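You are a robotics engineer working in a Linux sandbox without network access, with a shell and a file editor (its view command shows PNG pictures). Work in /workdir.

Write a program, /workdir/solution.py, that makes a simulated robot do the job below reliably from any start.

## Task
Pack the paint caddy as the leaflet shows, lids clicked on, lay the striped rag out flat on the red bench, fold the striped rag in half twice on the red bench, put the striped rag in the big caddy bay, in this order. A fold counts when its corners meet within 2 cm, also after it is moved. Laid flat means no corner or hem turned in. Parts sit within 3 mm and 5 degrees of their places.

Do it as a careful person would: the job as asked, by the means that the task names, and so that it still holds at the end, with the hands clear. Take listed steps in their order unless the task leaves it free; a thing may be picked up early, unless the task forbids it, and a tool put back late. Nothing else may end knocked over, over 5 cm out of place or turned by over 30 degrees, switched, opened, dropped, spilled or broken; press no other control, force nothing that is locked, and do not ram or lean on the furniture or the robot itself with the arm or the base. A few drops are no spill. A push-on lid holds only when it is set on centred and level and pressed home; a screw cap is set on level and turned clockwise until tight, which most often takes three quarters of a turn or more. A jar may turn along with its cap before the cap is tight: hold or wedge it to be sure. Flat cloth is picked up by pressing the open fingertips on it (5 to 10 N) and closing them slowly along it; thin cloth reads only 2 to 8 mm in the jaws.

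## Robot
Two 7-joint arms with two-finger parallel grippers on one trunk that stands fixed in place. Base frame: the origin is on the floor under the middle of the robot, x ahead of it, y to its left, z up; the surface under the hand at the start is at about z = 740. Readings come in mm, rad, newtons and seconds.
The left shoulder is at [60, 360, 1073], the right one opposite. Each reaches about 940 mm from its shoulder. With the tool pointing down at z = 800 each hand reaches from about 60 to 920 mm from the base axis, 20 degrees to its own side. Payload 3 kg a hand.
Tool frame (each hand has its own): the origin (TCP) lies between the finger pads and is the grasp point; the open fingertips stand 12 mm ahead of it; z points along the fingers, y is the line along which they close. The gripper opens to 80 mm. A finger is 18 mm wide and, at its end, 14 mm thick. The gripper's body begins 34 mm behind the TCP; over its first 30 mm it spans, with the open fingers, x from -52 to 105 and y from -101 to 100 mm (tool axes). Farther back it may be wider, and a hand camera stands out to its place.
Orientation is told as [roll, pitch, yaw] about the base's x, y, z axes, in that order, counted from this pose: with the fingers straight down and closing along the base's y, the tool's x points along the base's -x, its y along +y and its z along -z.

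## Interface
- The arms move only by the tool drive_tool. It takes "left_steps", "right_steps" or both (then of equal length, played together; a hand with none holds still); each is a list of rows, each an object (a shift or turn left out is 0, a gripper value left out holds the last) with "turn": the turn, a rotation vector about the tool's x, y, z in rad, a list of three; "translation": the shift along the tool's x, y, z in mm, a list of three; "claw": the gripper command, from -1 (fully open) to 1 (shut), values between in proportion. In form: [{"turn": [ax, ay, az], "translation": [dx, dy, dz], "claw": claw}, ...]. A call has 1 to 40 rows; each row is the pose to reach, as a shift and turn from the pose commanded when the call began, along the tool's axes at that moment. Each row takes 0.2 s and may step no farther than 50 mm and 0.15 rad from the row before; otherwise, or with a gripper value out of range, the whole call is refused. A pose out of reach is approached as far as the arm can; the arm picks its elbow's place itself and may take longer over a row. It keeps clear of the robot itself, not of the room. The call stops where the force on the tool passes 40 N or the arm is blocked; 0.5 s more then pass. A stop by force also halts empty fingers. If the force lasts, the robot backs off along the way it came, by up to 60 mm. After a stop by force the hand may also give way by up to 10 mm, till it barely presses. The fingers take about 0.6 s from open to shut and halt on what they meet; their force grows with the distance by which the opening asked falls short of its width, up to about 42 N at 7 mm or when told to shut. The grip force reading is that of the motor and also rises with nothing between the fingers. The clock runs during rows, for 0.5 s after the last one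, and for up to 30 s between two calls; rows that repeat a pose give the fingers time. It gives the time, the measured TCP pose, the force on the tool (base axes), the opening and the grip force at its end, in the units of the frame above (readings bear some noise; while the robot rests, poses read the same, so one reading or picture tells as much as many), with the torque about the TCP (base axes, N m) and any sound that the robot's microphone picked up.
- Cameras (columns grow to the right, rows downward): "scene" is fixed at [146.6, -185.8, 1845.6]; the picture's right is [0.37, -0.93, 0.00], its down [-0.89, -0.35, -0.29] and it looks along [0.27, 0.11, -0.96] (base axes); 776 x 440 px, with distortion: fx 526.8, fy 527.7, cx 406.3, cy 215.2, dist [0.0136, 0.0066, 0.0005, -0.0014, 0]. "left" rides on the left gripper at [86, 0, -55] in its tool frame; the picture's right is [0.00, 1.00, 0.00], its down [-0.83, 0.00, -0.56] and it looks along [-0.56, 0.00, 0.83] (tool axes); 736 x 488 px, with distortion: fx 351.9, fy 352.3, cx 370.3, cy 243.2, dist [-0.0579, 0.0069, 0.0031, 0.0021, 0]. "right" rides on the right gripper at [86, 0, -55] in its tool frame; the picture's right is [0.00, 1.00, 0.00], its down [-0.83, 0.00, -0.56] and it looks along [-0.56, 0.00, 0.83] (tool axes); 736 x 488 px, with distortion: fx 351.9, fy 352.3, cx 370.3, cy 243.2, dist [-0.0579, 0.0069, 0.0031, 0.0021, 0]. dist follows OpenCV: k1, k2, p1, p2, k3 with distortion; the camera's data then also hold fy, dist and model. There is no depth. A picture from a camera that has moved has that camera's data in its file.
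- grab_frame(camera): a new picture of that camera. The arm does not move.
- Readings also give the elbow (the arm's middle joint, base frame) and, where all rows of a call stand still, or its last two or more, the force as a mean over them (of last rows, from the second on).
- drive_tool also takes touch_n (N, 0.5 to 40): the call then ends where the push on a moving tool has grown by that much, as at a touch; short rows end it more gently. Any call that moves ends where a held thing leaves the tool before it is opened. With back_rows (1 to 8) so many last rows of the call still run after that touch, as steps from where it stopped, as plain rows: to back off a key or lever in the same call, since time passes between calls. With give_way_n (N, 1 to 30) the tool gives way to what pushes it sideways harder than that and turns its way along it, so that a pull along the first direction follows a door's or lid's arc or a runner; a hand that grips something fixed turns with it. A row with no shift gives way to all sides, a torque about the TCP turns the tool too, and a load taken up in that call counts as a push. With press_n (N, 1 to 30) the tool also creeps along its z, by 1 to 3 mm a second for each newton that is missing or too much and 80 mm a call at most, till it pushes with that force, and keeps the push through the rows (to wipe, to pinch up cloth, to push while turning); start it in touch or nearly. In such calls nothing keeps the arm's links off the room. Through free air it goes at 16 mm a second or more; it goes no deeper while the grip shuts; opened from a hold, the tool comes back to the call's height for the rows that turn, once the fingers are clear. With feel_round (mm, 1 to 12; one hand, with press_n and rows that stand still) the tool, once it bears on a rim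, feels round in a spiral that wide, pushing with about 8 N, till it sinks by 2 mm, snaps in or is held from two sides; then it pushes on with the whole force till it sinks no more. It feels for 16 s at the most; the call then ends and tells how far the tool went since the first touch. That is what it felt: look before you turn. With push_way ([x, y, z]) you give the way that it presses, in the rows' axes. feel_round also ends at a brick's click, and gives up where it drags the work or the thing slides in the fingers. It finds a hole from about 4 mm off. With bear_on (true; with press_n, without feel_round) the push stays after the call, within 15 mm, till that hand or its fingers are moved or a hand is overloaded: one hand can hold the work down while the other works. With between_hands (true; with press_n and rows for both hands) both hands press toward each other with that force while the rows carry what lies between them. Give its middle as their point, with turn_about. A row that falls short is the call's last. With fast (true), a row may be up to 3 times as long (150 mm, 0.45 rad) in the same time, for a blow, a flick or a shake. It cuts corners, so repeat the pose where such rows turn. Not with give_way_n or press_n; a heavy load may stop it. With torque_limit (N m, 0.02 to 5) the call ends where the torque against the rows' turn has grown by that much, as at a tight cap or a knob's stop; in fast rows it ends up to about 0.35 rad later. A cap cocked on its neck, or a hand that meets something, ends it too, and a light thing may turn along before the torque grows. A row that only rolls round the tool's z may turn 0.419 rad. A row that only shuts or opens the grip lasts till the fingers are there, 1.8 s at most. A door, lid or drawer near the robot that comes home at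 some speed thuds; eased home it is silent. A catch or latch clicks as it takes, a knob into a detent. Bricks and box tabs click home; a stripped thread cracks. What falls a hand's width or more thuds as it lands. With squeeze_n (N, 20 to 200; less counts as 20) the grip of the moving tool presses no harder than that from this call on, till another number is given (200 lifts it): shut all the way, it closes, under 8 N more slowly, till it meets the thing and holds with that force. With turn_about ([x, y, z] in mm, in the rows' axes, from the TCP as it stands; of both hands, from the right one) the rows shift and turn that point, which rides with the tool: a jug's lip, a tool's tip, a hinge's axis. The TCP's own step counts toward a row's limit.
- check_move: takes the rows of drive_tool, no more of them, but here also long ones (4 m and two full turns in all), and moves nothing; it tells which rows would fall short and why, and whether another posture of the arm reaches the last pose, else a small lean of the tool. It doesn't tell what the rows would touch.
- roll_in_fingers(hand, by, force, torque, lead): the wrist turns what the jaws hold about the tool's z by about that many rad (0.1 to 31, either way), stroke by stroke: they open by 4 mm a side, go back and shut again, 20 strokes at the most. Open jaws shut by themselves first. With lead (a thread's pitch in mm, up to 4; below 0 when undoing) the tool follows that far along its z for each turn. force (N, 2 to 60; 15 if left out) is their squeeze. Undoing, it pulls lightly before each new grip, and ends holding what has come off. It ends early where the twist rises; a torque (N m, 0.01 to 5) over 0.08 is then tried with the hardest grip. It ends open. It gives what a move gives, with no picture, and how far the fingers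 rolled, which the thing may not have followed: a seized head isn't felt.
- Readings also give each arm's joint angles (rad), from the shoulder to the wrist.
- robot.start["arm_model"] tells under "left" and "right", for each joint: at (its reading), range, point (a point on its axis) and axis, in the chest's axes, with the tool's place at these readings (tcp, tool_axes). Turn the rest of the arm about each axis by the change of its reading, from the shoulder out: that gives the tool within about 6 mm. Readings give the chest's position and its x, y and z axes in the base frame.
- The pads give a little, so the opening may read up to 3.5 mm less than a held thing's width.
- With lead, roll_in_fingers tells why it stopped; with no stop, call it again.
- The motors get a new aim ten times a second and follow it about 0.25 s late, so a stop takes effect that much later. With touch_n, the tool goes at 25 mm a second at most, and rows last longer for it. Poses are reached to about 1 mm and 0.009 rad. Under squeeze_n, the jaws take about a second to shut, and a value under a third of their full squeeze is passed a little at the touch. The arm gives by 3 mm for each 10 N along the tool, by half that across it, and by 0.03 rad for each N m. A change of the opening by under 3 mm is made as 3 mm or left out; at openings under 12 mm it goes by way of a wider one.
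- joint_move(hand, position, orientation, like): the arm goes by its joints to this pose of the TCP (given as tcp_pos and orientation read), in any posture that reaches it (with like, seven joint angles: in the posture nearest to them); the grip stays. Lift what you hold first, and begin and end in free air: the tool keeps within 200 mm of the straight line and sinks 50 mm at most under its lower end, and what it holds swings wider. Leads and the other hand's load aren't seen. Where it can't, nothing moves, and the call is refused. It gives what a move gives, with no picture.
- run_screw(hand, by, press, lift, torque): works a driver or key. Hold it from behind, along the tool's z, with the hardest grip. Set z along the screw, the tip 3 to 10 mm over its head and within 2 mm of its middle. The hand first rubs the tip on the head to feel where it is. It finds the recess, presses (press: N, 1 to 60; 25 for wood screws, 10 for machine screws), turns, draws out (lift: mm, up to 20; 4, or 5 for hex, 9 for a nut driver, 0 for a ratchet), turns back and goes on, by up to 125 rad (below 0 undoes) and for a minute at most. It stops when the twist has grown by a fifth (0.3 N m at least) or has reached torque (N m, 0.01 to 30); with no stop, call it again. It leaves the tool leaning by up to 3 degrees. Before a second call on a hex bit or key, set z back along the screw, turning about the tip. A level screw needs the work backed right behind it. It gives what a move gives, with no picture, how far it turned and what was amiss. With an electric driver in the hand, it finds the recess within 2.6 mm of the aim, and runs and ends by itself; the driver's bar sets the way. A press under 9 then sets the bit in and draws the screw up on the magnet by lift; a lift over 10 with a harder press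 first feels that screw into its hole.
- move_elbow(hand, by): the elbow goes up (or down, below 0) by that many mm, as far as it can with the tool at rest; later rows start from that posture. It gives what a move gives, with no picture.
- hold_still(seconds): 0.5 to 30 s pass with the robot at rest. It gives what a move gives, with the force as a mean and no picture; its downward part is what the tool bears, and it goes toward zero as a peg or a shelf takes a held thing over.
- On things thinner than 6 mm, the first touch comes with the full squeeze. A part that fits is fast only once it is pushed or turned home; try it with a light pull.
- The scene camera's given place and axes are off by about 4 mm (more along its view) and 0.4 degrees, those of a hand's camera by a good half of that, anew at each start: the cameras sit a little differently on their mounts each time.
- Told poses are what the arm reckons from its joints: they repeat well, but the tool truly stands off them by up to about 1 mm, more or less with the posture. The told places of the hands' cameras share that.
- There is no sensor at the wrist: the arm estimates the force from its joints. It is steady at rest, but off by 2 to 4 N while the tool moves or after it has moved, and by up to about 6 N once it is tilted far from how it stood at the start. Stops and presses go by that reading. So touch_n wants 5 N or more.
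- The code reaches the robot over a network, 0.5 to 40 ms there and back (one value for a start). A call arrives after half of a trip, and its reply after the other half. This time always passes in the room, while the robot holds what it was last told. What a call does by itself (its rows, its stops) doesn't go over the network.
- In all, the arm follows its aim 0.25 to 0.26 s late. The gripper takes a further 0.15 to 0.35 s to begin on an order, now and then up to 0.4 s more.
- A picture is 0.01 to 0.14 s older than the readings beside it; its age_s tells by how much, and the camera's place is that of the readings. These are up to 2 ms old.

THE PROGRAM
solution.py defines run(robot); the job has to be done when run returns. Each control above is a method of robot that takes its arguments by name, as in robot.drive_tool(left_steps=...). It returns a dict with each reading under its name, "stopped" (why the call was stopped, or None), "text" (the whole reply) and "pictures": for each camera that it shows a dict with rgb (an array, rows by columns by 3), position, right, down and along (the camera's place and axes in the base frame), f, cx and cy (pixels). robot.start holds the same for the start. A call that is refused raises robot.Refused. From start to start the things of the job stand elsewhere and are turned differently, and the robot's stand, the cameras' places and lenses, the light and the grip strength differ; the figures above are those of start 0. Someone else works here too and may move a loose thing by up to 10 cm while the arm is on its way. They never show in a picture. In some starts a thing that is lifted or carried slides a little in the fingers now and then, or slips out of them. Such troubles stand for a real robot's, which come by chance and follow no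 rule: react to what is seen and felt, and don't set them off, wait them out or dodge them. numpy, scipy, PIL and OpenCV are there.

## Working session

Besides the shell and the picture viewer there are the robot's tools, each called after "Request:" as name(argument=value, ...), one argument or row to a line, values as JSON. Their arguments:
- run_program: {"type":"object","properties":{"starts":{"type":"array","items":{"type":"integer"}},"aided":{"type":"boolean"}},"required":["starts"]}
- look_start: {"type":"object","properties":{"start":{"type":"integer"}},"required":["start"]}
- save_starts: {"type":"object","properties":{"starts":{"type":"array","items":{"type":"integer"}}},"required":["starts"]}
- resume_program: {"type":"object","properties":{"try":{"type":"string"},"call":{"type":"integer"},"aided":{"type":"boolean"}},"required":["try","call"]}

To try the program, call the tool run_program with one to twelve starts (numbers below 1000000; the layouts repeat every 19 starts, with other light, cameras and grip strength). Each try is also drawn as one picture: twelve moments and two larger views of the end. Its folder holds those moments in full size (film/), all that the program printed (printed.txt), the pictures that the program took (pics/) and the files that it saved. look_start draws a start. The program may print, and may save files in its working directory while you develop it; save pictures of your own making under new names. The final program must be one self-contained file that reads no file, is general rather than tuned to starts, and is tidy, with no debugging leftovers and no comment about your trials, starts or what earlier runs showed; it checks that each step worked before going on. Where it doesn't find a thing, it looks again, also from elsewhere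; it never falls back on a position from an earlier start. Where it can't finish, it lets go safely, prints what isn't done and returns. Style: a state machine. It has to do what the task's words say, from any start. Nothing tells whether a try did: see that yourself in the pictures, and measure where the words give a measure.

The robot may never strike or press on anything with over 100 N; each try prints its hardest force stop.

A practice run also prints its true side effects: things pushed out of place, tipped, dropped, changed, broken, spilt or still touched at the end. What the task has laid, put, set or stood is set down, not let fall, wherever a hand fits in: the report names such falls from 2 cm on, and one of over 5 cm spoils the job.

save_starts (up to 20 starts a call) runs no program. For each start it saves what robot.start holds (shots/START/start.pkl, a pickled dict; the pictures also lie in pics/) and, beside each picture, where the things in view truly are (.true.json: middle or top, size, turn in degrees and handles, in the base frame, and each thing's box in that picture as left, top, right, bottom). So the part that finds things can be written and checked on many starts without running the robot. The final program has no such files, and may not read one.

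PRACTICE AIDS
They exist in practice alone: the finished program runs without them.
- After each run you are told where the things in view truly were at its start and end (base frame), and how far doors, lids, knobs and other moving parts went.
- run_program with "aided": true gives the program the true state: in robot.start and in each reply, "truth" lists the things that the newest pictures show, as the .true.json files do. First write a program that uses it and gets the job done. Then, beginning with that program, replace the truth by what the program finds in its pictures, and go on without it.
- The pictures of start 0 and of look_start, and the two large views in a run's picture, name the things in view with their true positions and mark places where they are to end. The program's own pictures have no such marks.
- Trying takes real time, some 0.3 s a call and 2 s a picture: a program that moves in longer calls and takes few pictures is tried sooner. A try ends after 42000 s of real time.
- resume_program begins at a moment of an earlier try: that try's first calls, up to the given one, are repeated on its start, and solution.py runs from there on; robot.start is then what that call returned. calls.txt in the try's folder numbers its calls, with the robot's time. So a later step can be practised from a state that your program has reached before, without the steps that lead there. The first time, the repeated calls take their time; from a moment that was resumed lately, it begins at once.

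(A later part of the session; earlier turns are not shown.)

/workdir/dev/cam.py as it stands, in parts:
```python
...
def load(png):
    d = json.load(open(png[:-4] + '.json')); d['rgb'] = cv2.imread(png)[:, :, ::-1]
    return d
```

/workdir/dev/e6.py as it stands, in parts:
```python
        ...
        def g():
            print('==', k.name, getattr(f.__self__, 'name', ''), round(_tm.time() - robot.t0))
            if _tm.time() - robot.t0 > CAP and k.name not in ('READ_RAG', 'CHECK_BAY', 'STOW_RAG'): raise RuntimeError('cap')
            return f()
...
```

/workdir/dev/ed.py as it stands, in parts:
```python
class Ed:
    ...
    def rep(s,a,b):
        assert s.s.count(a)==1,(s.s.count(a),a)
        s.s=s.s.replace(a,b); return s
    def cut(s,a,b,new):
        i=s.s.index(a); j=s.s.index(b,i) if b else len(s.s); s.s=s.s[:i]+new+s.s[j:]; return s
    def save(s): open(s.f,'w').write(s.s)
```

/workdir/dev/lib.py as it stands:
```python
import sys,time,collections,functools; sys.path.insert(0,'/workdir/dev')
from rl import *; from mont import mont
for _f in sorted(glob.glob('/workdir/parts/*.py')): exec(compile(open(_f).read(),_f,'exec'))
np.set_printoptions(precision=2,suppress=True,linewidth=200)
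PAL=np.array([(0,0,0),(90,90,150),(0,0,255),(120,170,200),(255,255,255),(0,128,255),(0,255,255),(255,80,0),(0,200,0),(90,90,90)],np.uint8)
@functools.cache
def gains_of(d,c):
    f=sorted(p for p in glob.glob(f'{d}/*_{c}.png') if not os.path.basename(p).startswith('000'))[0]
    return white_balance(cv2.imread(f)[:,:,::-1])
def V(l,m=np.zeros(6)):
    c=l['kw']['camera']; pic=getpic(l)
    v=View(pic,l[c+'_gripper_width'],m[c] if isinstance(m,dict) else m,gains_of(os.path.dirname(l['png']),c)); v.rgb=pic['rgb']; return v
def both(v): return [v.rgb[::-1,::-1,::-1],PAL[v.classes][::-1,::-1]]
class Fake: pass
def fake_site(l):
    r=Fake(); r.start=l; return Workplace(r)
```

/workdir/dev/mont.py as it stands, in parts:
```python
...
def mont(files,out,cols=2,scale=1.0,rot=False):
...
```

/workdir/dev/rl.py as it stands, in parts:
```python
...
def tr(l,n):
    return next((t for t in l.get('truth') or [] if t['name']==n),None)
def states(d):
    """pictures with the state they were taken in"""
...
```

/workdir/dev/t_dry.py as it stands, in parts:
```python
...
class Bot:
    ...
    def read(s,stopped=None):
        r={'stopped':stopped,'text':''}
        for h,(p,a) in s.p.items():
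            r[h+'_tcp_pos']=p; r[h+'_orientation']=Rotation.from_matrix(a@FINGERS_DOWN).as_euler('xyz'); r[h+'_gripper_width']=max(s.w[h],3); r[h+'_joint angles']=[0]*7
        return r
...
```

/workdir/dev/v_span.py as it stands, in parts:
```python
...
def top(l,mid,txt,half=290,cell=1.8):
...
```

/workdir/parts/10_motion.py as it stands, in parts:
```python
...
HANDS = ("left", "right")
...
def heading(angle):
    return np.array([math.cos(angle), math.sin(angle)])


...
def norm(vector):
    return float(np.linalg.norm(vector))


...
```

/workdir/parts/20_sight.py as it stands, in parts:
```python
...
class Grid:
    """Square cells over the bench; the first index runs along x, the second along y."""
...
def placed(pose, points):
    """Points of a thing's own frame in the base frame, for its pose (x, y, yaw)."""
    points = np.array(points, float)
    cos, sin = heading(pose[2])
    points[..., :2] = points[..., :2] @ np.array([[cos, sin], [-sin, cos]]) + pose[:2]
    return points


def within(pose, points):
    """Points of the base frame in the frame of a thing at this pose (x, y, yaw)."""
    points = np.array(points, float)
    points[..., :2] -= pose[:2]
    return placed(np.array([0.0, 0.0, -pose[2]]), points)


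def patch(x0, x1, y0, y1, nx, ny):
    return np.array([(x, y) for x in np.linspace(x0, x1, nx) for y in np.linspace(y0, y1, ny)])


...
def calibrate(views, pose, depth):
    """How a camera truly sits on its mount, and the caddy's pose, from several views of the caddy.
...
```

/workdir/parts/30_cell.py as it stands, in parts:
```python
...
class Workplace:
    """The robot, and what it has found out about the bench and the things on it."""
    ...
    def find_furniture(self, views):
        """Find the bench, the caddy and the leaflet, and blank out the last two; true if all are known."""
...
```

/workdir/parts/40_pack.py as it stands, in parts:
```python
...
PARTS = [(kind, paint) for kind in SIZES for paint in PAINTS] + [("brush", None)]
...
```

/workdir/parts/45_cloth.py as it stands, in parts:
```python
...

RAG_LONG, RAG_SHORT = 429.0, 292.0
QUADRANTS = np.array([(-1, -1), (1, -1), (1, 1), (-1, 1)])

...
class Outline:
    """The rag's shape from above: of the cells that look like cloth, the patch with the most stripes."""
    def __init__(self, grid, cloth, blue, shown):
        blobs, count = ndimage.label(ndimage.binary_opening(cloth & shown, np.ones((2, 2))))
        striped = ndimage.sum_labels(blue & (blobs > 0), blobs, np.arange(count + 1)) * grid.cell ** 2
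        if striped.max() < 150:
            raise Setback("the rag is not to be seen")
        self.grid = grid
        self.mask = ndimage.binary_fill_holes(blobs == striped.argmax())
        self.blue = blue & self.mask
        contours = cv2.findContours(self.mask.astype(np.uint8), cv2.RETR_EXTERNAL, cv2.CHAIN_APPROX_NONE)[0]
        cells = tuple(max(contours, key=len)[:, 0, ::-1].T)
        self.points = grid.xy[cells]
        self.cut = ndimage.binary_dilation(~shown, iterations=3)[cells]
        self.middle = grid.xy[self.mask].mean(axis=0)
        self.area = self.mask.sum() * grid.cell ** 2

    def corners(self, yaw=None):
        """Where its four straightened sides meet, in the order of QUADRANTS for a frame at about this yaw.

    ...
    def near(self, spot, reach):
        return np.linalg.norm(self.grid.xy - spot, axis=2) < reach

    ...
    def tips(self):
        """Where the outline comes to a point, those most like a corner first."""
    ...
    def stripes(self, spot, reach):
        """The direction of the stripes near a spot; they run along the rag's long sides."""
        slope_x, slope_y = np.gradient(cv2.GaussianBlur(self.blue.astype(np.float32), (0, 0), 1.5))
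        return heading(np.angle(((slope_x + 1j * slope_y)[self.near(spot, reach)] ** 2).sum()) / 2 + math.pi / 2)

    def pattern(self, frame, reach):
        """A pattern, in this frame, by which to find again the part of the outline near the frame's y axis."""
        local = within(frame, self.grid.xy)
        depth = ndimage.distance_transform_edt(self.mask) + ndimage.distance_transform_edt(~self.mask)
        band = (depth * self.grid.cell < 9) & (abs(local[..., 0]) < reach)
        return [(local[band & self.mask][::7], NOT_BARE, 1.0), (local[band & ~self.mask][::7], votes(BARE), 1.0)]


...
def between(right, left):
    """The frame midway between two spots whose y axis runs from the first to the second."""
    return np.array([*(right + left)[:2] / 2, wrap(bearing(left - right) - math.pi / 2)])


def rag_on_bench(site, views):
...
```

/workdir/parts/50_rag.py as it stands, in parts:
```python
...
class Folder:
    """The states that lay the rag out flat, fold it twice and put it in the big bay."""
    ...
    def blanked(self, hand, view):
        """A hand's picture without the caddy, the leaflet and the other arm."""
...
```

View /workdir/view/sp0.png

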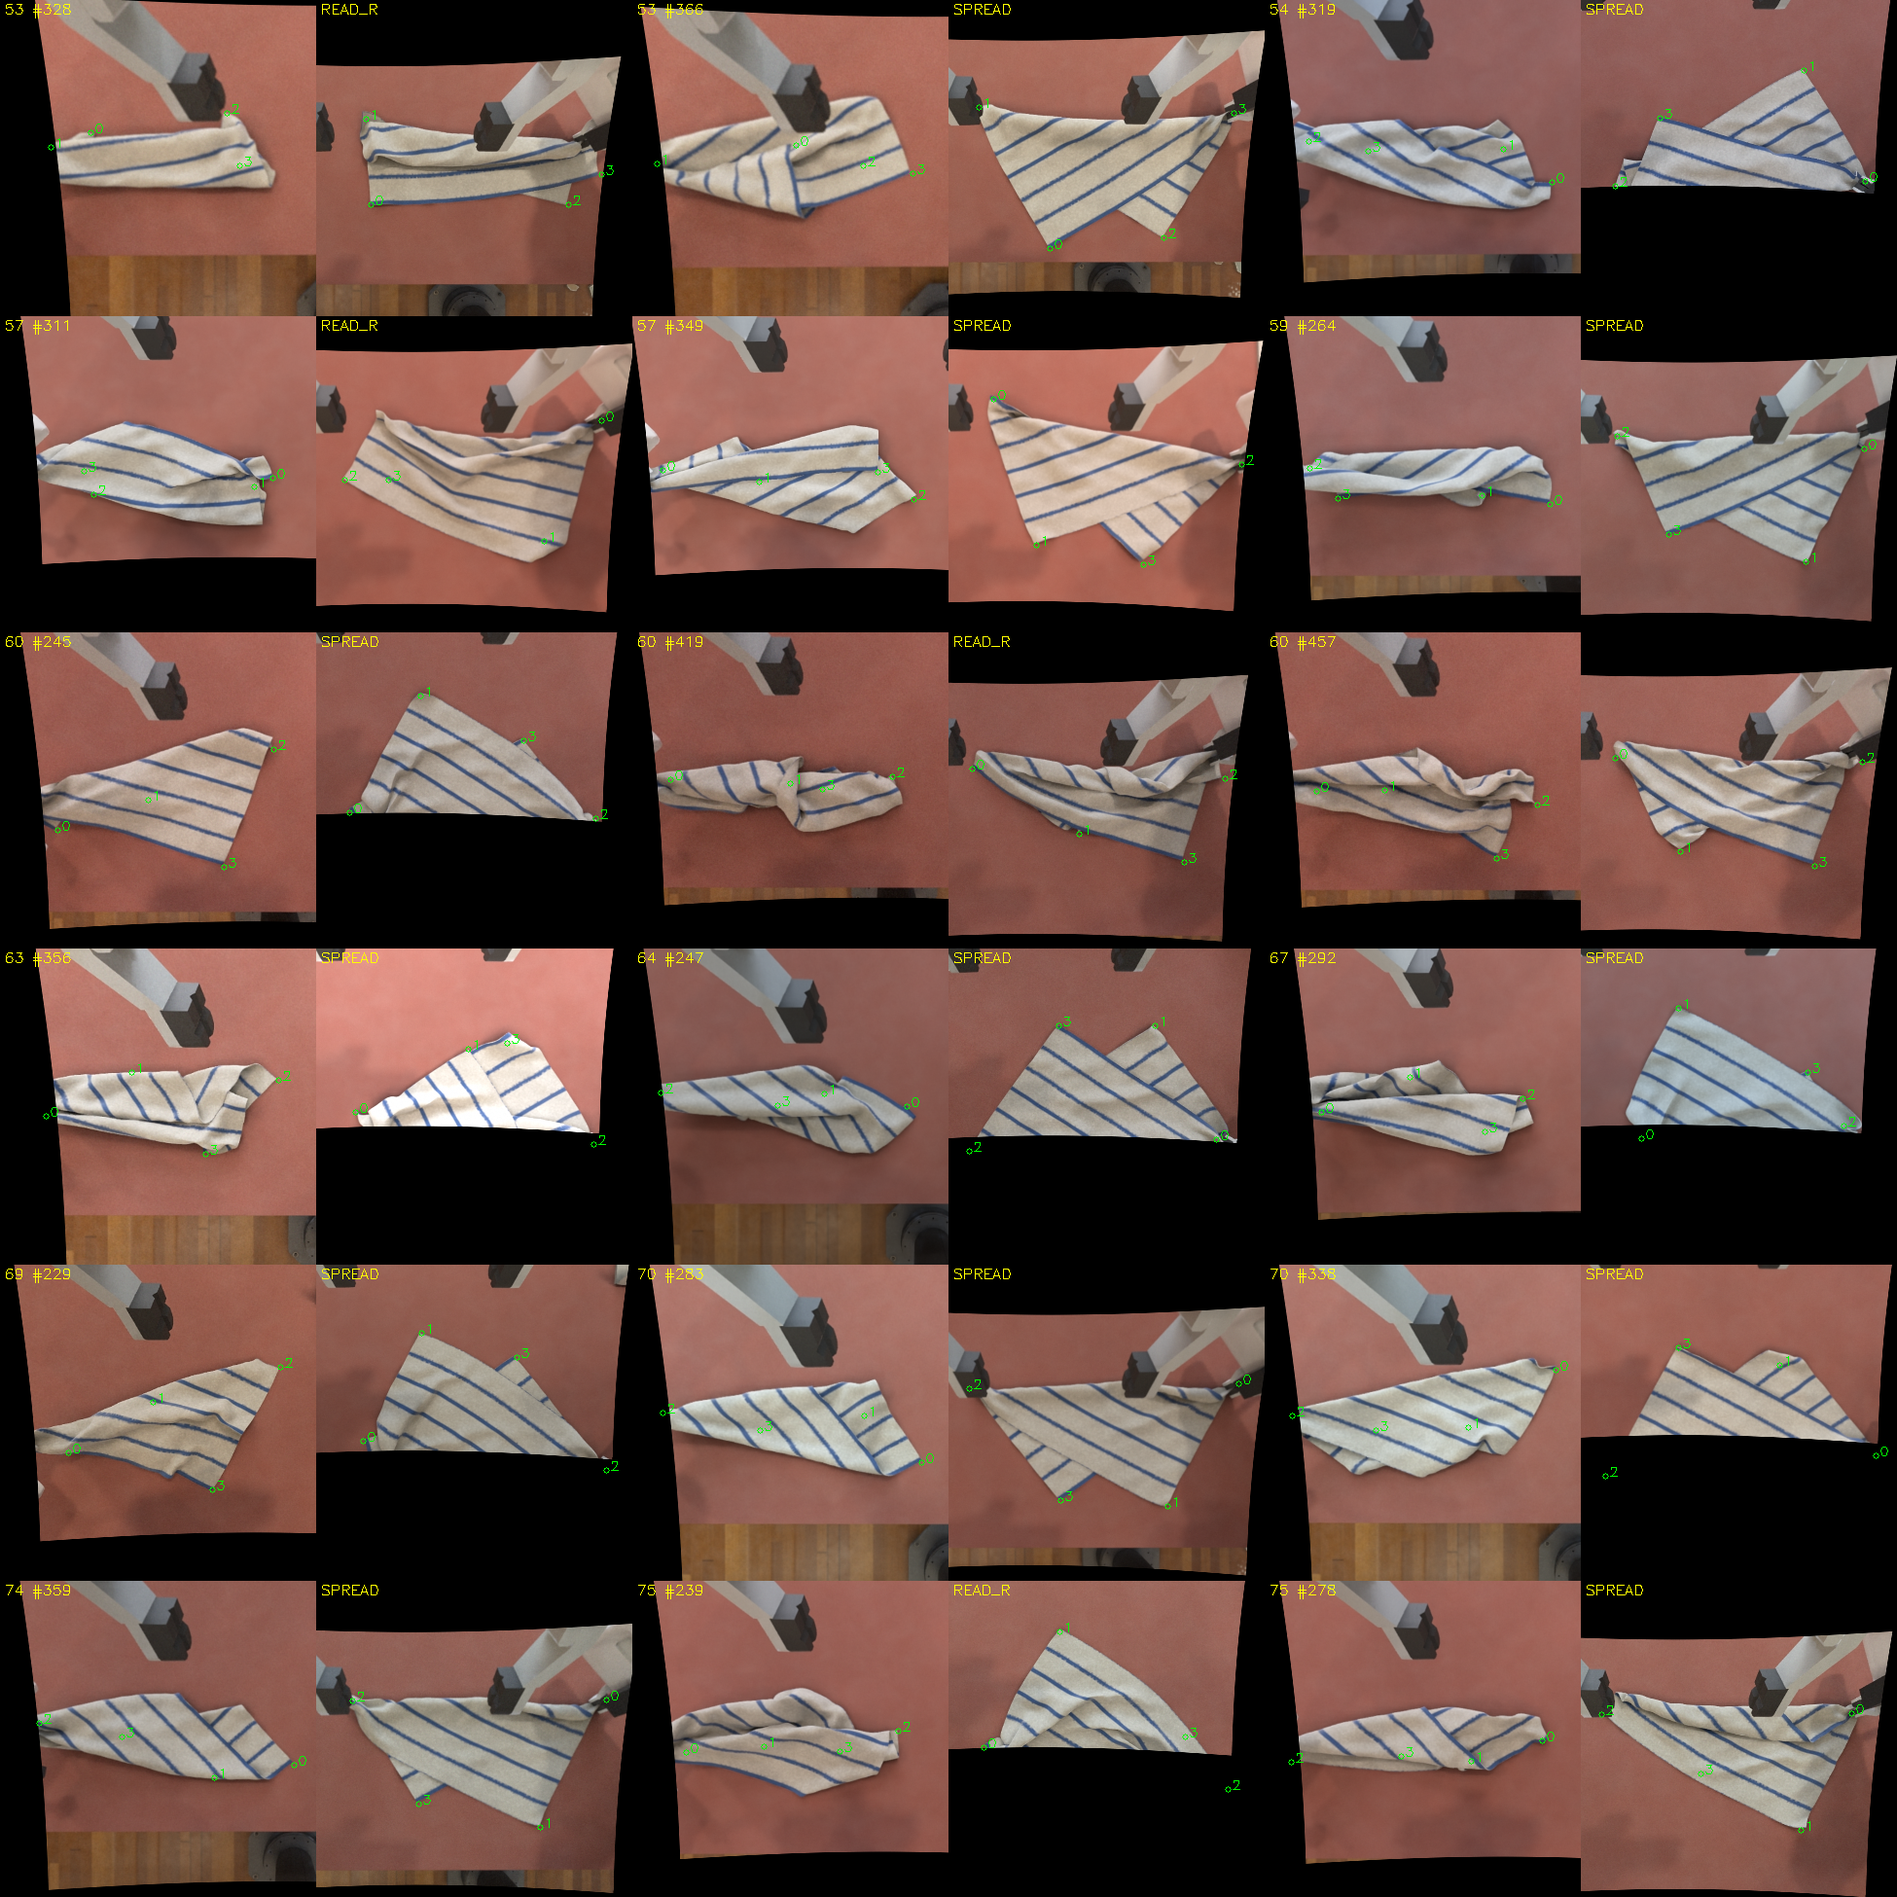

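```bash
cd /workdir; cat dev/ed.py; cp parts/50_rag.py dev/50_rag_031.py.txt; cp parts/45_cloth.py dev/45_cloth_031.py.txt
cat > /tmp/p1.py <<'E'
import re
f='/workdir/parts/45_cloth.py'; s=open(f).read()
s=s.replace("RAG_LONG, RAG_SHORT = 429.0, 292.0\n","RAG_LONG, RAG_SHORT, STRIPE_PITCH = 429.0, 292.0, 47.2\n")
s=s.replace('''    def pattern(self, frame, reach):''','''    def hems(self, suspect):
        """The long edges that lie open from tip to tip, the cleanest first, and one at a suspect place later.

        Each is given as its right tip, its left tip, and the way it faces along the x of the frame between them.
        An edge with no hem turned in runs with the stripes beside it and keeps their spacing.
        """
        found, slopes = [], np.arange(-0.15, 0.151, 0.005)
        for right, left in itertools.combinations(sorted(self.tips(), key=lambda tip: tip @ (0.35, 1)), 2):
            frame, length = between(right, left), norm(left - right)
            if not RAG_LONG - 95 < length < RAG_LONG + 25:
                continue
            way = -math.copysign(1, within(frame, self.middle)[0])
            out, along = (within(frame, self.grid.xy[self.blue]) * (way, 1)).T
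            beside = (-105 < out) & (out < -12)
            covered = self.grid.read(self.mask, placed(frame, patch(-way * 22, 0, -150, 150, 1, 20))).mean()
            if beside.sum() * self.grid.cell ** 2 < 600 or covered < 0.8:
                continue
            waves = np.exp(2j * math.pi * (out[beside] + 3 - slopes[:, None] * along[beside]) / STRIPE_PITCH).mean(axis=1)
            wave, skew = waves[abs(waves).argmax()], abs(slopes[abs(waves).argmax()]) * length / 2
            offset = abs(np.angle(wave)) * STRIPE_PITCH / (2 * math.pi)
            cost = 2 * max(offset, skew) + abs(length - RAG_LONG) / 4 - 40 * abs(wave) + 8 * (norm(frame[:2] - suspect) < 80)
            if abs(wave) > 0.55:
                found.append((cost, right, left, way))
        return [hem[1:] for hem in sorted(found, key=lambda hem: hem[0])]

    def pattern(self, frame, reach):''')
open(f,'w').write(s)
E
python3 /tmp/p1.py; grep -n "class Grid" -A22 parts/20_sight.py; grep -n "^def patch" -A16 parts/20_sight.py; grep -n "^def border" -A8 parts/20_sight.py; cat dev/mksite.py; cat dev/t_dry.py
```

```text
class Ed:
    def __init__(s,f): s.f='/workdir/'+f; s.s=open(s.f).read()
    def rep(s,a,b):
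        assert s.s.count(a)==1,(s.s.count(a),a)
        s.s=s.s.replace(a,b); return s
    def cut(s,a,b,new):
        i=s.s.index(a); j=s.s.index(b,i) if b else len(s.s); s.s=s.s[:i]+new+s.s[j:]; return s
    def save(s): open(s.f,'w').write(s.s)
135:class Grid:
136-    """Square cells over the bench; the first index runs along x, the second along y."""
137-
138-    def __init__(self, middle, reach, cell):
139-        self.cell = cell
140-        self.half = int(math.ceil(reach / cell))
141-        self.origin = np.asarray(middle, float)[:2] - self.half * cell
142-        self.xy = self.origin + cell * np.moveaxis(np.indices((2 * self.half + 1,) * 2), 0, -1)
143-
144-    def level(self, z):
145-        return np.dstack([self.xy, np.full(self.xy.shape[:2], float(z))])
146-
147-    def read(self, cells, xy):
148-        index = np.round((np.asarray(xy)[..., :2] - self.origin) / self.cell).astype(int)
149-        index = index.clip(0, 2 * self.half)
150-        return cells[index[..., 0], index[..., 1]]
151-
152-
153-def placed(pose, points):
154-    """Points of a thing's own frame in the base frame, for its pose (x, y, yaw)."""
155-    points = np.array(points, float)
156-    cos, sin = heading(pose[2])
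157-    points[..., :2] = points[..., :2] @ np.array([[cos, sin], [-sin, cos]]) + pose[:2]
168:def patch(x0, x1, y0, y1, nx, ny):
169-    return np.array([(x, y) for x in np.linspace(x0, x1, nx) for y in np.linspace(y0, y1, ny)])
170-
171-
172-def border(half_x, half_y, count):
173-    return np.vstack([patch(-half_x, half_x, -half_y, half_y, *n) for n in ((count, 2), (2, count))])
174-
175-
176-def match_pattern(views, pattern, z, middle, reach, yaws, cell):
177-    """Best pose (x, y, yaw) of a flat pattern of (points, votes, weight), and its score up to 1."""
178-    margin = int(max(np.linalg.norm(points, axis=1).max() for points, _, _ in pattern) / cell) + 2
179-    grid = Grid(middle, reach + margin * cell, cell)
180-    seen = np.array([view.classes_at(grid.level(z)) for view in views])
181-    shown = np.maximum((seen != HIDDEN).sum(axis=0), 1).astype(np.float32)
182-    size = len(shown) - 2 * margin
183-    whole = sum(weight for _, _, weight in pattern)
184-    layers = [table[seen].sum(axis=0) / shown * (weight / whole / len(points)) for points, table, weight in pattern]
172:def border(half_x, half_y, count):
173-    return np.vstack([patch(-half_x, half_x, -half_y, half_y, *n) for n in ((count, 2), (2, count))])
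174-
175-
176-def match_pattern(views, pattern, z, middle, reach, yaws, cell):
177-    """Best pose (x, y, yaw) of a flat pattern of (points, votes, weight), and its score up to 1."""
178-    margin = int(max(np.linalg.norm(points, axis=1).max() for points, _, _ in pattern) / cell) + 2
179-    grid = Grid(middle, reach + margin * cell, cell)
180-    seen = np.array([view.classes_at(grid.level(z)) for view in views])
from lib import *
def mksite(d):
    f=d+'/site.pkl'
    S=states(d)
    site=fake_site(S[0][1]); site.packed=set(PARTS)
    if not os.path.exists(f):
        site.find_furniture([V(l) for _,l in S[:4]])
        cal=lambda ls,c:max((calibrate([V(l) for l in ls],c,dp) for dp in range(-12,13,6)),key=lambda r:r[2])
        r=cal([l for _,l in S[4:7]],site.caddy)
        R=[l for s,l in S if s.startswith('READ_RAG')]
        t=tr(R[0],'paint caddy'); c=np.array([*t['centre'][:2],r[1][2]]) if 'centre' in t else np.array([*t['top'][:2],r[1][2]])
        q=cal(R[:3],c)
        print(d,'agree',r[2],q[2],r[0],q[0],q[1],t)
        pickle.dump(dict(bench=site.bench,leaflet=site.leaflet,caddy=q[1],mounts={'right':r[0],'left':q[0]}),open(f,'wb'))
    site.__dict__.update(pickle.load(open(f,'rb')))
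    return site,S
def code(d):
    s,_=mksite(d); a=lambda v:f'np.array({np.round(v,5).tolist()})'
    return f"""
def dev_site(robot):
    robot.start = robot.hold_still(seconds=0.5); site = Workplace(robot); site.packed = set(PARTS)
    site.bench, site.caddy, site.leaflet = {a(s.bench)}, {a(s.caddy)}, {a(s.leaflet)}
    site.mounts = dict(right={a(s.mounts['right'])}, left={a(s.mounts['left'])})
    site.gains = dict(right={a(gains_of(d+'/pics','right'))}, left={a(gains_of(d+'/pics','left'))})
    return site
"""
if __name__=='__main__':
    if len(sys.argv)==2: open('/workdir/dev/site.py.txt','w').write(code(sys.argv[1]))
    else:
        for d in sys.argv[1:]: mksite(d)
from lib import *
import traceback
def layout(s):
    T={}
    for f in glob.glob(f'/workdir/shots/{s}/pics/*.true.json'):
        j=json.load(open(f)); j=j if isinstance(j,list) else j.get('things',j)
        T.update({t['name']:t for t in j})
    return T
LF=[(262,235),(232,177),(234,220),(233,207),(188,229),(259,282),(191,151),(245,240),(241,248),(166,132),(193,166),(244,255),(240,297),(216,140),(228,175),(223,160),(223,215),(205,259),(246,254)]
class Bot:
    class Refused(Exception): pass
    def __init__(s):
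        s.p={h:PARKING[h] for h in HANDS}; s.w={h:80 for h in HANDS}; s.start=s.read(); s.t=0; s.worst={}; s.state=''
    def read(s,stopped=None):
        r={'stopped':stopped,'text':''}
        for h,(p,a) in s.p.items():
            r[h+'_tcp_pos']=p; r[h+'_orientation']=Rotation.from_matrix(a@FINGERS_DOWN).as_euler('xyz'); r[h+'_gripper_width']=max(s.w[h],3); r[h+'_joint angles']=[0]*7
        return r
    def drive_tool(s,**kw):
        for h in HANDS:
            p,a=s.p[h]
            for st in kw.get(h+'_steps',[]):
                q,b=p+a@st['translation'],a@turned(st['turn'])
                assert norm(q-s.p[h][0])<=50 and norm(turn_between(b,s.p[h][1]))<=.15
                s.p[h]=q,b
                if 'claw' in st: s.w[h]=(1-st['claw'])*40
                for k,v in (('far',stretch(h,q,b)-700),('near',235-stretch(h,q,b)),('twist',100*(abs(angles(h,q,b)[1])-2.7)),('hit',-clearance(q,b,s.w[h],s.obs))):
                    if v>0: s.worst[s.state,h,k]=max(s.worst.get((s.state,h,k),0),round(v))
        s.t+=.5+.2*len(kw.get('left_steps') or kw['right_steps'])
        return s.read('the force on the tool' if kw.get('touch_n')==5 else None)
def poly(site,pts,stripe=0.0):
    g=Grid(site.bench,640,2.0); m=cv2.fillPoly(np.zeros(g.xy.shape[:2],np.uint8),[((np.array(pts)-g.origin)/2)[:,::-1].round().astype(np.int32)],1)>0
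    return Outline(g,m,(g.xy@heading(stripe+math.pi/2))%48<8,m|~m)
def dry(s,verbose=False):
    T=layout(s); b=Bot(); site=Workplace(b); f=Folder(site)
    xy=lambda t:np.array(t.get('centre',t.get('top')))[:2]
    cad=xy(next(t for n,t in T.items() if n=='paint caddy')); site.caddy=at(cad,0); site.bench=at(cad+(155,275),0)
    site.leaflet=at(cad+LF[s%19]-(0,210),0)
    site.packed=set(PARTS); site.mounts={h:np.zeros(6) for h in HANDS}; b.obs=site.obstacles()
    rag=T['striped rag']; c=np.array(rag['own_corners'])[:,:2]; f.spot=np.array(rag['centre'][:2])
    site.look=lambda h:None; site.find_caddy_from_above=lambda:site.look_at("right", at(placed(site.caddy, BAY_MIDDLE + (50, 0)), CADDY_FLOOR), 330, attitude(site.caddy[2], 0.5))
    cur=[poly(site,[c[2],c[2]-(280,0),c[2]-(300,60),c[2]-(280,120),c[2]-(40,140),c[2]-(0,90)])]; lanes=[]
    def see(hand,spot,distance):
        site.look_at(hand,at(spot+(0.2*distance,0),740),distance,attitude(0,.5))
        f.outline=cur[0]; return cur[0]
    f.see=see; dr=f.drape; chir=(-1)**(s//19+s)*CH
    def drape(frame,ways,path,size,*a,**k):
        l=dr(frame,ways,path,size,*a,**k); lanes.append(((l-site.caddy)*(1,1,57.3)).round().astype(int).tolist())
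        way=-np.sign(within(l,f.spot)[0]); lanes[-1].append(int(way))
        if path is TRAIL_PATH: cur[0]=poly(site,placed(l,[(0,0),(-240,90),(-480,0),(-240,-90)]),l[2]+chir*.6); lanes.pop()
        elif path is SPAN_PATH: cur[0]=poly(site,placed(l,[(0,255),(-way*230,105) if LONG else (-way*100,100),(-way*170,0),(-way*230,-105),(0,-255)]),l[2]+math.pi/2+(way*.6 if LONG else -way*.5)); lanes.pop()
        else: d,e=size[0]-28,f.edge/2; cur[0]=poly(site,placed(l,[(way*18,e),(-way*d,e),(-way*d,-e),(way*18,-e)]))
        return l
    f.drape=drape
    def fa(frame,l,reach):
        d,e=((218,146),(148,109))[f.folds]; cur[0]=poly(site,placed(l,[(0,e),(d,e),(d,-e),(0,-e)])); return l
    f.find_again=fa; f.fold_once=f.fold_twice=f.fold_over; tu=f.turn_rag
    def turn():
        r=tu(); cur[0]=poly(site,placed(at(f.spot,f.yaw),QUADRANTS*(74,109))); return r
    f.turn_rag=turn; sh=f.stroke_hem
    def stroke(l,g,i,onward):
        sh(l,g,i,onward); d,e=((218,146),(148,109))[f.folds-1]; cur[0]=poly(site,placed(subframe(l,-onward,0),[(0,e),(d,e),(d,-e),(0,-e)])); lanes[-1].append(round(onward))
    f.stroke_hem=stroke
    pp=f.pinch_pose
    def pinch_pose(hand,spot,yaw,*a):
        r=pp(hand,spot,yaw,*a)
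        if not r: print('  nopinch',b.state,hand,spot.round(),[(l,round(stretch(hand,at(spot,PINCH_Z),attitude(yaw,-l))),round(clearance(at(spot,PINCH_Z),attitude(yaw,-l),46,b.obs))) for l in (a[0] if a else (0,))])
        return r
    f.pinch_pose=pinch_pose
    st=State.READ_RAG; n=0
    try:
        while st is not State.CHECK_BAY and n<16:
            b.state=st.name; n+=1; st=getattr(f,st.name.lower())()
    except Setback as e: print('  SETBACK',b.state,e)
    print(LONG,s,site.bench[:2],n,round(b.t),str(lanes).replace(' ',''),' '.join(f'{k[0][:7]}/{k[1][0]}/{k[2]}={v}' for k,v in b.worst.items()))
import lib; lib.print=lambda *a:None; lib.match_pattern=lambda v,p,z,m,*a:(m,1)
for LONG,CH in eval(os.environ.get("K","((1,1),(1,-1),(0,1))")):
    for s in map(int,sys.argv[1:] or range(19)): dry(s)
```

```bash
cd /workdir; grep -c "def hems" parts/45_cloth.py; grep -n "def survey" -A32 parts/40_pack.py; cat > dev/mksite.py <<'E'
from lib import *
def mksite(d):
    f=d+'/site.pkl'
    S=states(d)
    site=fake_site(S[0][1]); site.packed=set(PARTS)
    if not os.path.exists(f):
        R=[l for s,l in S if s==S[0][0]]
        site.find_furniture([V(l) for l in R[:-6]])
        cal=lambda ls,c:max((calibrate([V(l) for l in ls],c,dp) for dp in (-8,0,8)),key=lambda r:r[2])
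        fit={h:cal([l for l in R[-6:] if l['kw']['camera']==h],site.caddy) for h in HANDS}
        t=tr(next(l for s,l in S if s.startswith('READ_RAG')),'paint caddy'); c=np.array([*t.get('centre',t.get('top'))[:2],fit['right'][1][2]])
        pickle.dump(dict(bench=site.bench,leaflet=site.leaflet,caddy=c,mounts={h:fit[h][0] for h in HANDS}),open(f,'wb'))
    site.__dict__.update(pickle.load(open(f,'rb')))
    return site,S
def outline_of(site,l):
    site.arms.reading=l; c=l['kw']['camera']; v=V(l,site.mounts)
    return rag_on_bench(site,[Folder(site).blanked(c,v)]),v
def code(d):
    s,_=mksite(d); a=lambda v:f'np.array({np.round(v,5).tolist()})'
    return f"""
def dev_site(robot):
    robot.start = robot.hold_still(seconds=0.5); site = Workplace(robot); site.packed = set(PARTS)
    site.bench, site.caddy, site.leaflet = {a(s.bench)}, {a(s.caddy)}, {a(s.leaflet)}
    site.mounts = dict(right={a(s.mounts['right'])}, left={a(s.mounts['left'])})
    site.gains = dict(right={a(gains_of(d+'/pics','right'))}, left={a(gains_of(d+'/pics','left'))})
    return site
"""
if __name__=='__main__':
    if len(sys.argv)==2: open('/workdir/dev/site.py.txt','w').write(code(sys.argv[1]))
    else:
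        for d in sys.argv[1:]: mksite(d)
E
cat > dev/t_hem.py <<'E'
from mksite import *
from v_span import top
ims=[]
for d in sorted(glob.glob(f'/workdir/runs/{sys.argv[1]}_start*')):
    site,S=mksite(d); R=[i for i,(s,l) in enumerate(S) if s.startswith('READ_RAG') and (i+1==len(S) or S[i+1][0]!=s)]
    for i in R:
        s,l=S[i]; prev=next(a for a,_ in S[i::-1] if a!=s)
        if not prev.startswith(tuple(sys.argv[2:])): continue
        o,v=outline_of(site,l); H=o.hems(np.zeros(2))
        im=top(l,o.middle,f"{d[-2:]} #{l['n']} {prev[:4]} {tr(l,'striped rag')['lies_open']}"); g=Grid(o.middle,290,1.8); n=len(im)
        P=lambda q:tuple(int(x) for x in (n-((q[:2]-g.origin)/g.cell))[::-1])
        for t in o.tips(): cv2.drawMarker(im,P(t),(255,255,0),0,7,1)
        for k,h in list(enumerate(H))[::-1]: cv2.line(im,P(h[0]),P(h[1]),(0,255,255) if k==0 else (255,0,255),1)
        ims.append(im)
print(len(ims))
for k in range(0,len(ims),30): mont(ims[k:k+30],f'/workdir/view/sp{k//30}.png',6,0.9)
E
cd dev; time python3 t_hem.py 031 SPAN SPREAD
```

```text
1
72:    def survey(self):
73-        site = self.site
74-        views = site.overview(self.surveys) + site.overview(self.surveys + 1)
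75-        self.surveys += 2
76-        if not site.find_furniture(views):
77-            raise Setback("the bench, the caddy or the leaflet is not to be seen")
78-        wanted = [name for name in PARTS if name not in site.packed]
79-        site.things = {name: thing for name in wanted if (thing := self.spot(views, name, site.bench, 700))}
80-        self.doubtful |= set(wanted) - set(site.things)
81-        site.map_bench(views)
82-        for hand in HANDS[::-1]:
83-            if hand not in site.mounts:
84-                site.calibrate_camera(hand)
85-        return State.CHOOSE
86-
87-    def choose(self):
88-        site = self.site
89-        left = [name for name in PARTS if name not in site.packed]
90-        if not left:
91-            return State.CHECK_CADDY
92-        step = [name for name in left if name[0] == left[0][0]]
93-
94-        def order(name):
95-            if name in self.doubtful:
96-                return -1.0
97-            if 0.0 not in self.leans_at_goal(name):
98-                return 0.0
99-            return norm(site.things[name].middle - SHOULDER["right"])
100-
101-        self.name = min(step, key=order)
102-        return State.SEARCH if self.name in self.doubtful else State.PICK
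103-
104-    def search(self):
21
real	0m54.164s
user	1m3.312s
sys	0m3.141s
```

View /workdir/view/sp0.png

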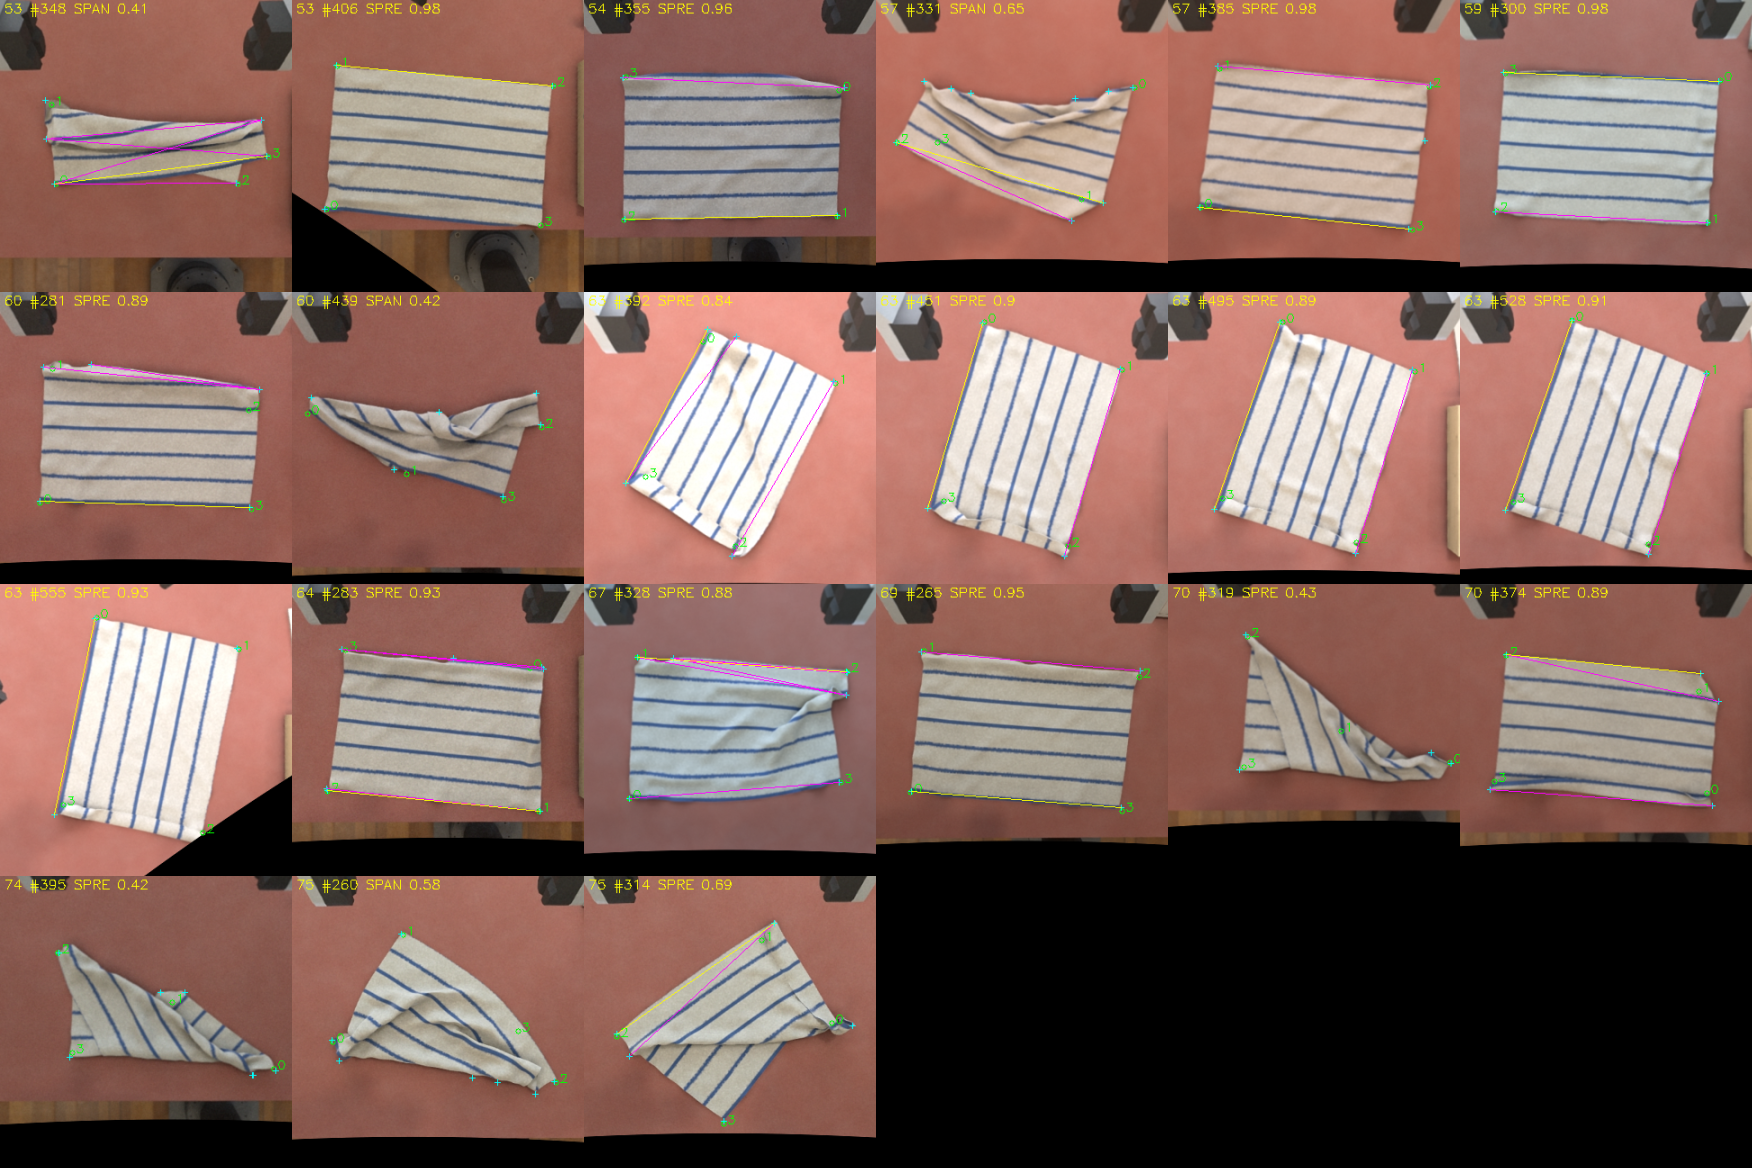

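```bash
cd /workdir; cat > /tmp/p2.py <<'E'
import sys; sys.path.insert(0,'/workdir/dev')
from ed import Ed
e=Ed('parts/45_cloth.py')
e.rep('''        self.area = self.mask.sum() * grid.cell ** 2
''','''        self.area = self.mask.sum() * grid.cell ** 2
        slope_x, slope_y = np.gradient(cv2.GaussianBlur(self.blue.astype(np.float32), (0, 0), 1.5))
        self.grain = (slope_x + 1j * slope_y) ** 2
''')
e.cut('''        slope_x, slope_y = np.gradient(cv2.GaussianBlur(self.blue.astype(np.float32), (0, 0), 1.5))
        return heading''','''    def pattern(self''','''        return heading(np.angle(self.grain[self.near(spot, reach)].sum()) / 2 + math.pi / 2)

    def hems(self, suspect):
        """The long edges that lie open from tip to tip, the cleanest first, and one at a suspect place later.

        Each is given as its right tip, its left tip, and the way it faces along the x of the frame between them.
        A long edge runs with the stripes beside it; with no hem turned in, it also keeps their spacing.
        """
        found, slopes = [], np.arange(-0.2, 0.201, 0.005)
        cells, grain, blue = self.grid.xy[self.mask], self.grain[self.mask], self.blue[self.mask]
        for right, left in itertools.combinations(sorted(self.tips(), key=lambda tip: tip @ (0.35, 1)), 2):
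            frame, length = between(right, left), norm(left - right)
            way = -math.copysign(1, within(frame, self.middle)[0])
            out, along = (within(frame, cells) * (way, 1)).T
            close, beside = (-65 < out) & (out < 0), blue & (-105 < out) & (out < -12)
            if not -95 < length - RAG_LONG < 25 or (close & blue).sum() * self.grid.cell ** 2 < 500 or not beside.any():
                continue
            parallel = (grain[close].sum() * np.exp(-2j * frame[2])).real / abs(grain[close]).sum()
            waves = np.exp(2j * math.pi * (out[beside] + 3 - slopes[:, None] * along[beside]) / STRIPE_PITCH).mean(axis=1)
            best = abs(waves).argmax()
            astray = max(abs(np.angle(waves[best])) * STRIPE_PITCH / math.pi, abs(slopes[best]) * length)
            cost = astray + abs(length - RAG_LONG) / 4 + 8 * (norm(frame[:2] - suspect) < 80)
            if parallel > 0.75:
                found.append((cost - 40 * abs(waves[best]) - 200 * parallel, right, left, way))
        return [hem[1:] for hem in sorted(found, key=lambda hem: hem[0])]

''').save()
E
python3 /tmp/p2.py; cd dev; time python3 t_hem.py 031 SPAN SPREAD
```

```text
21
real	0m5.742s
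user	0m5.614s
sys	0m0.427s
```

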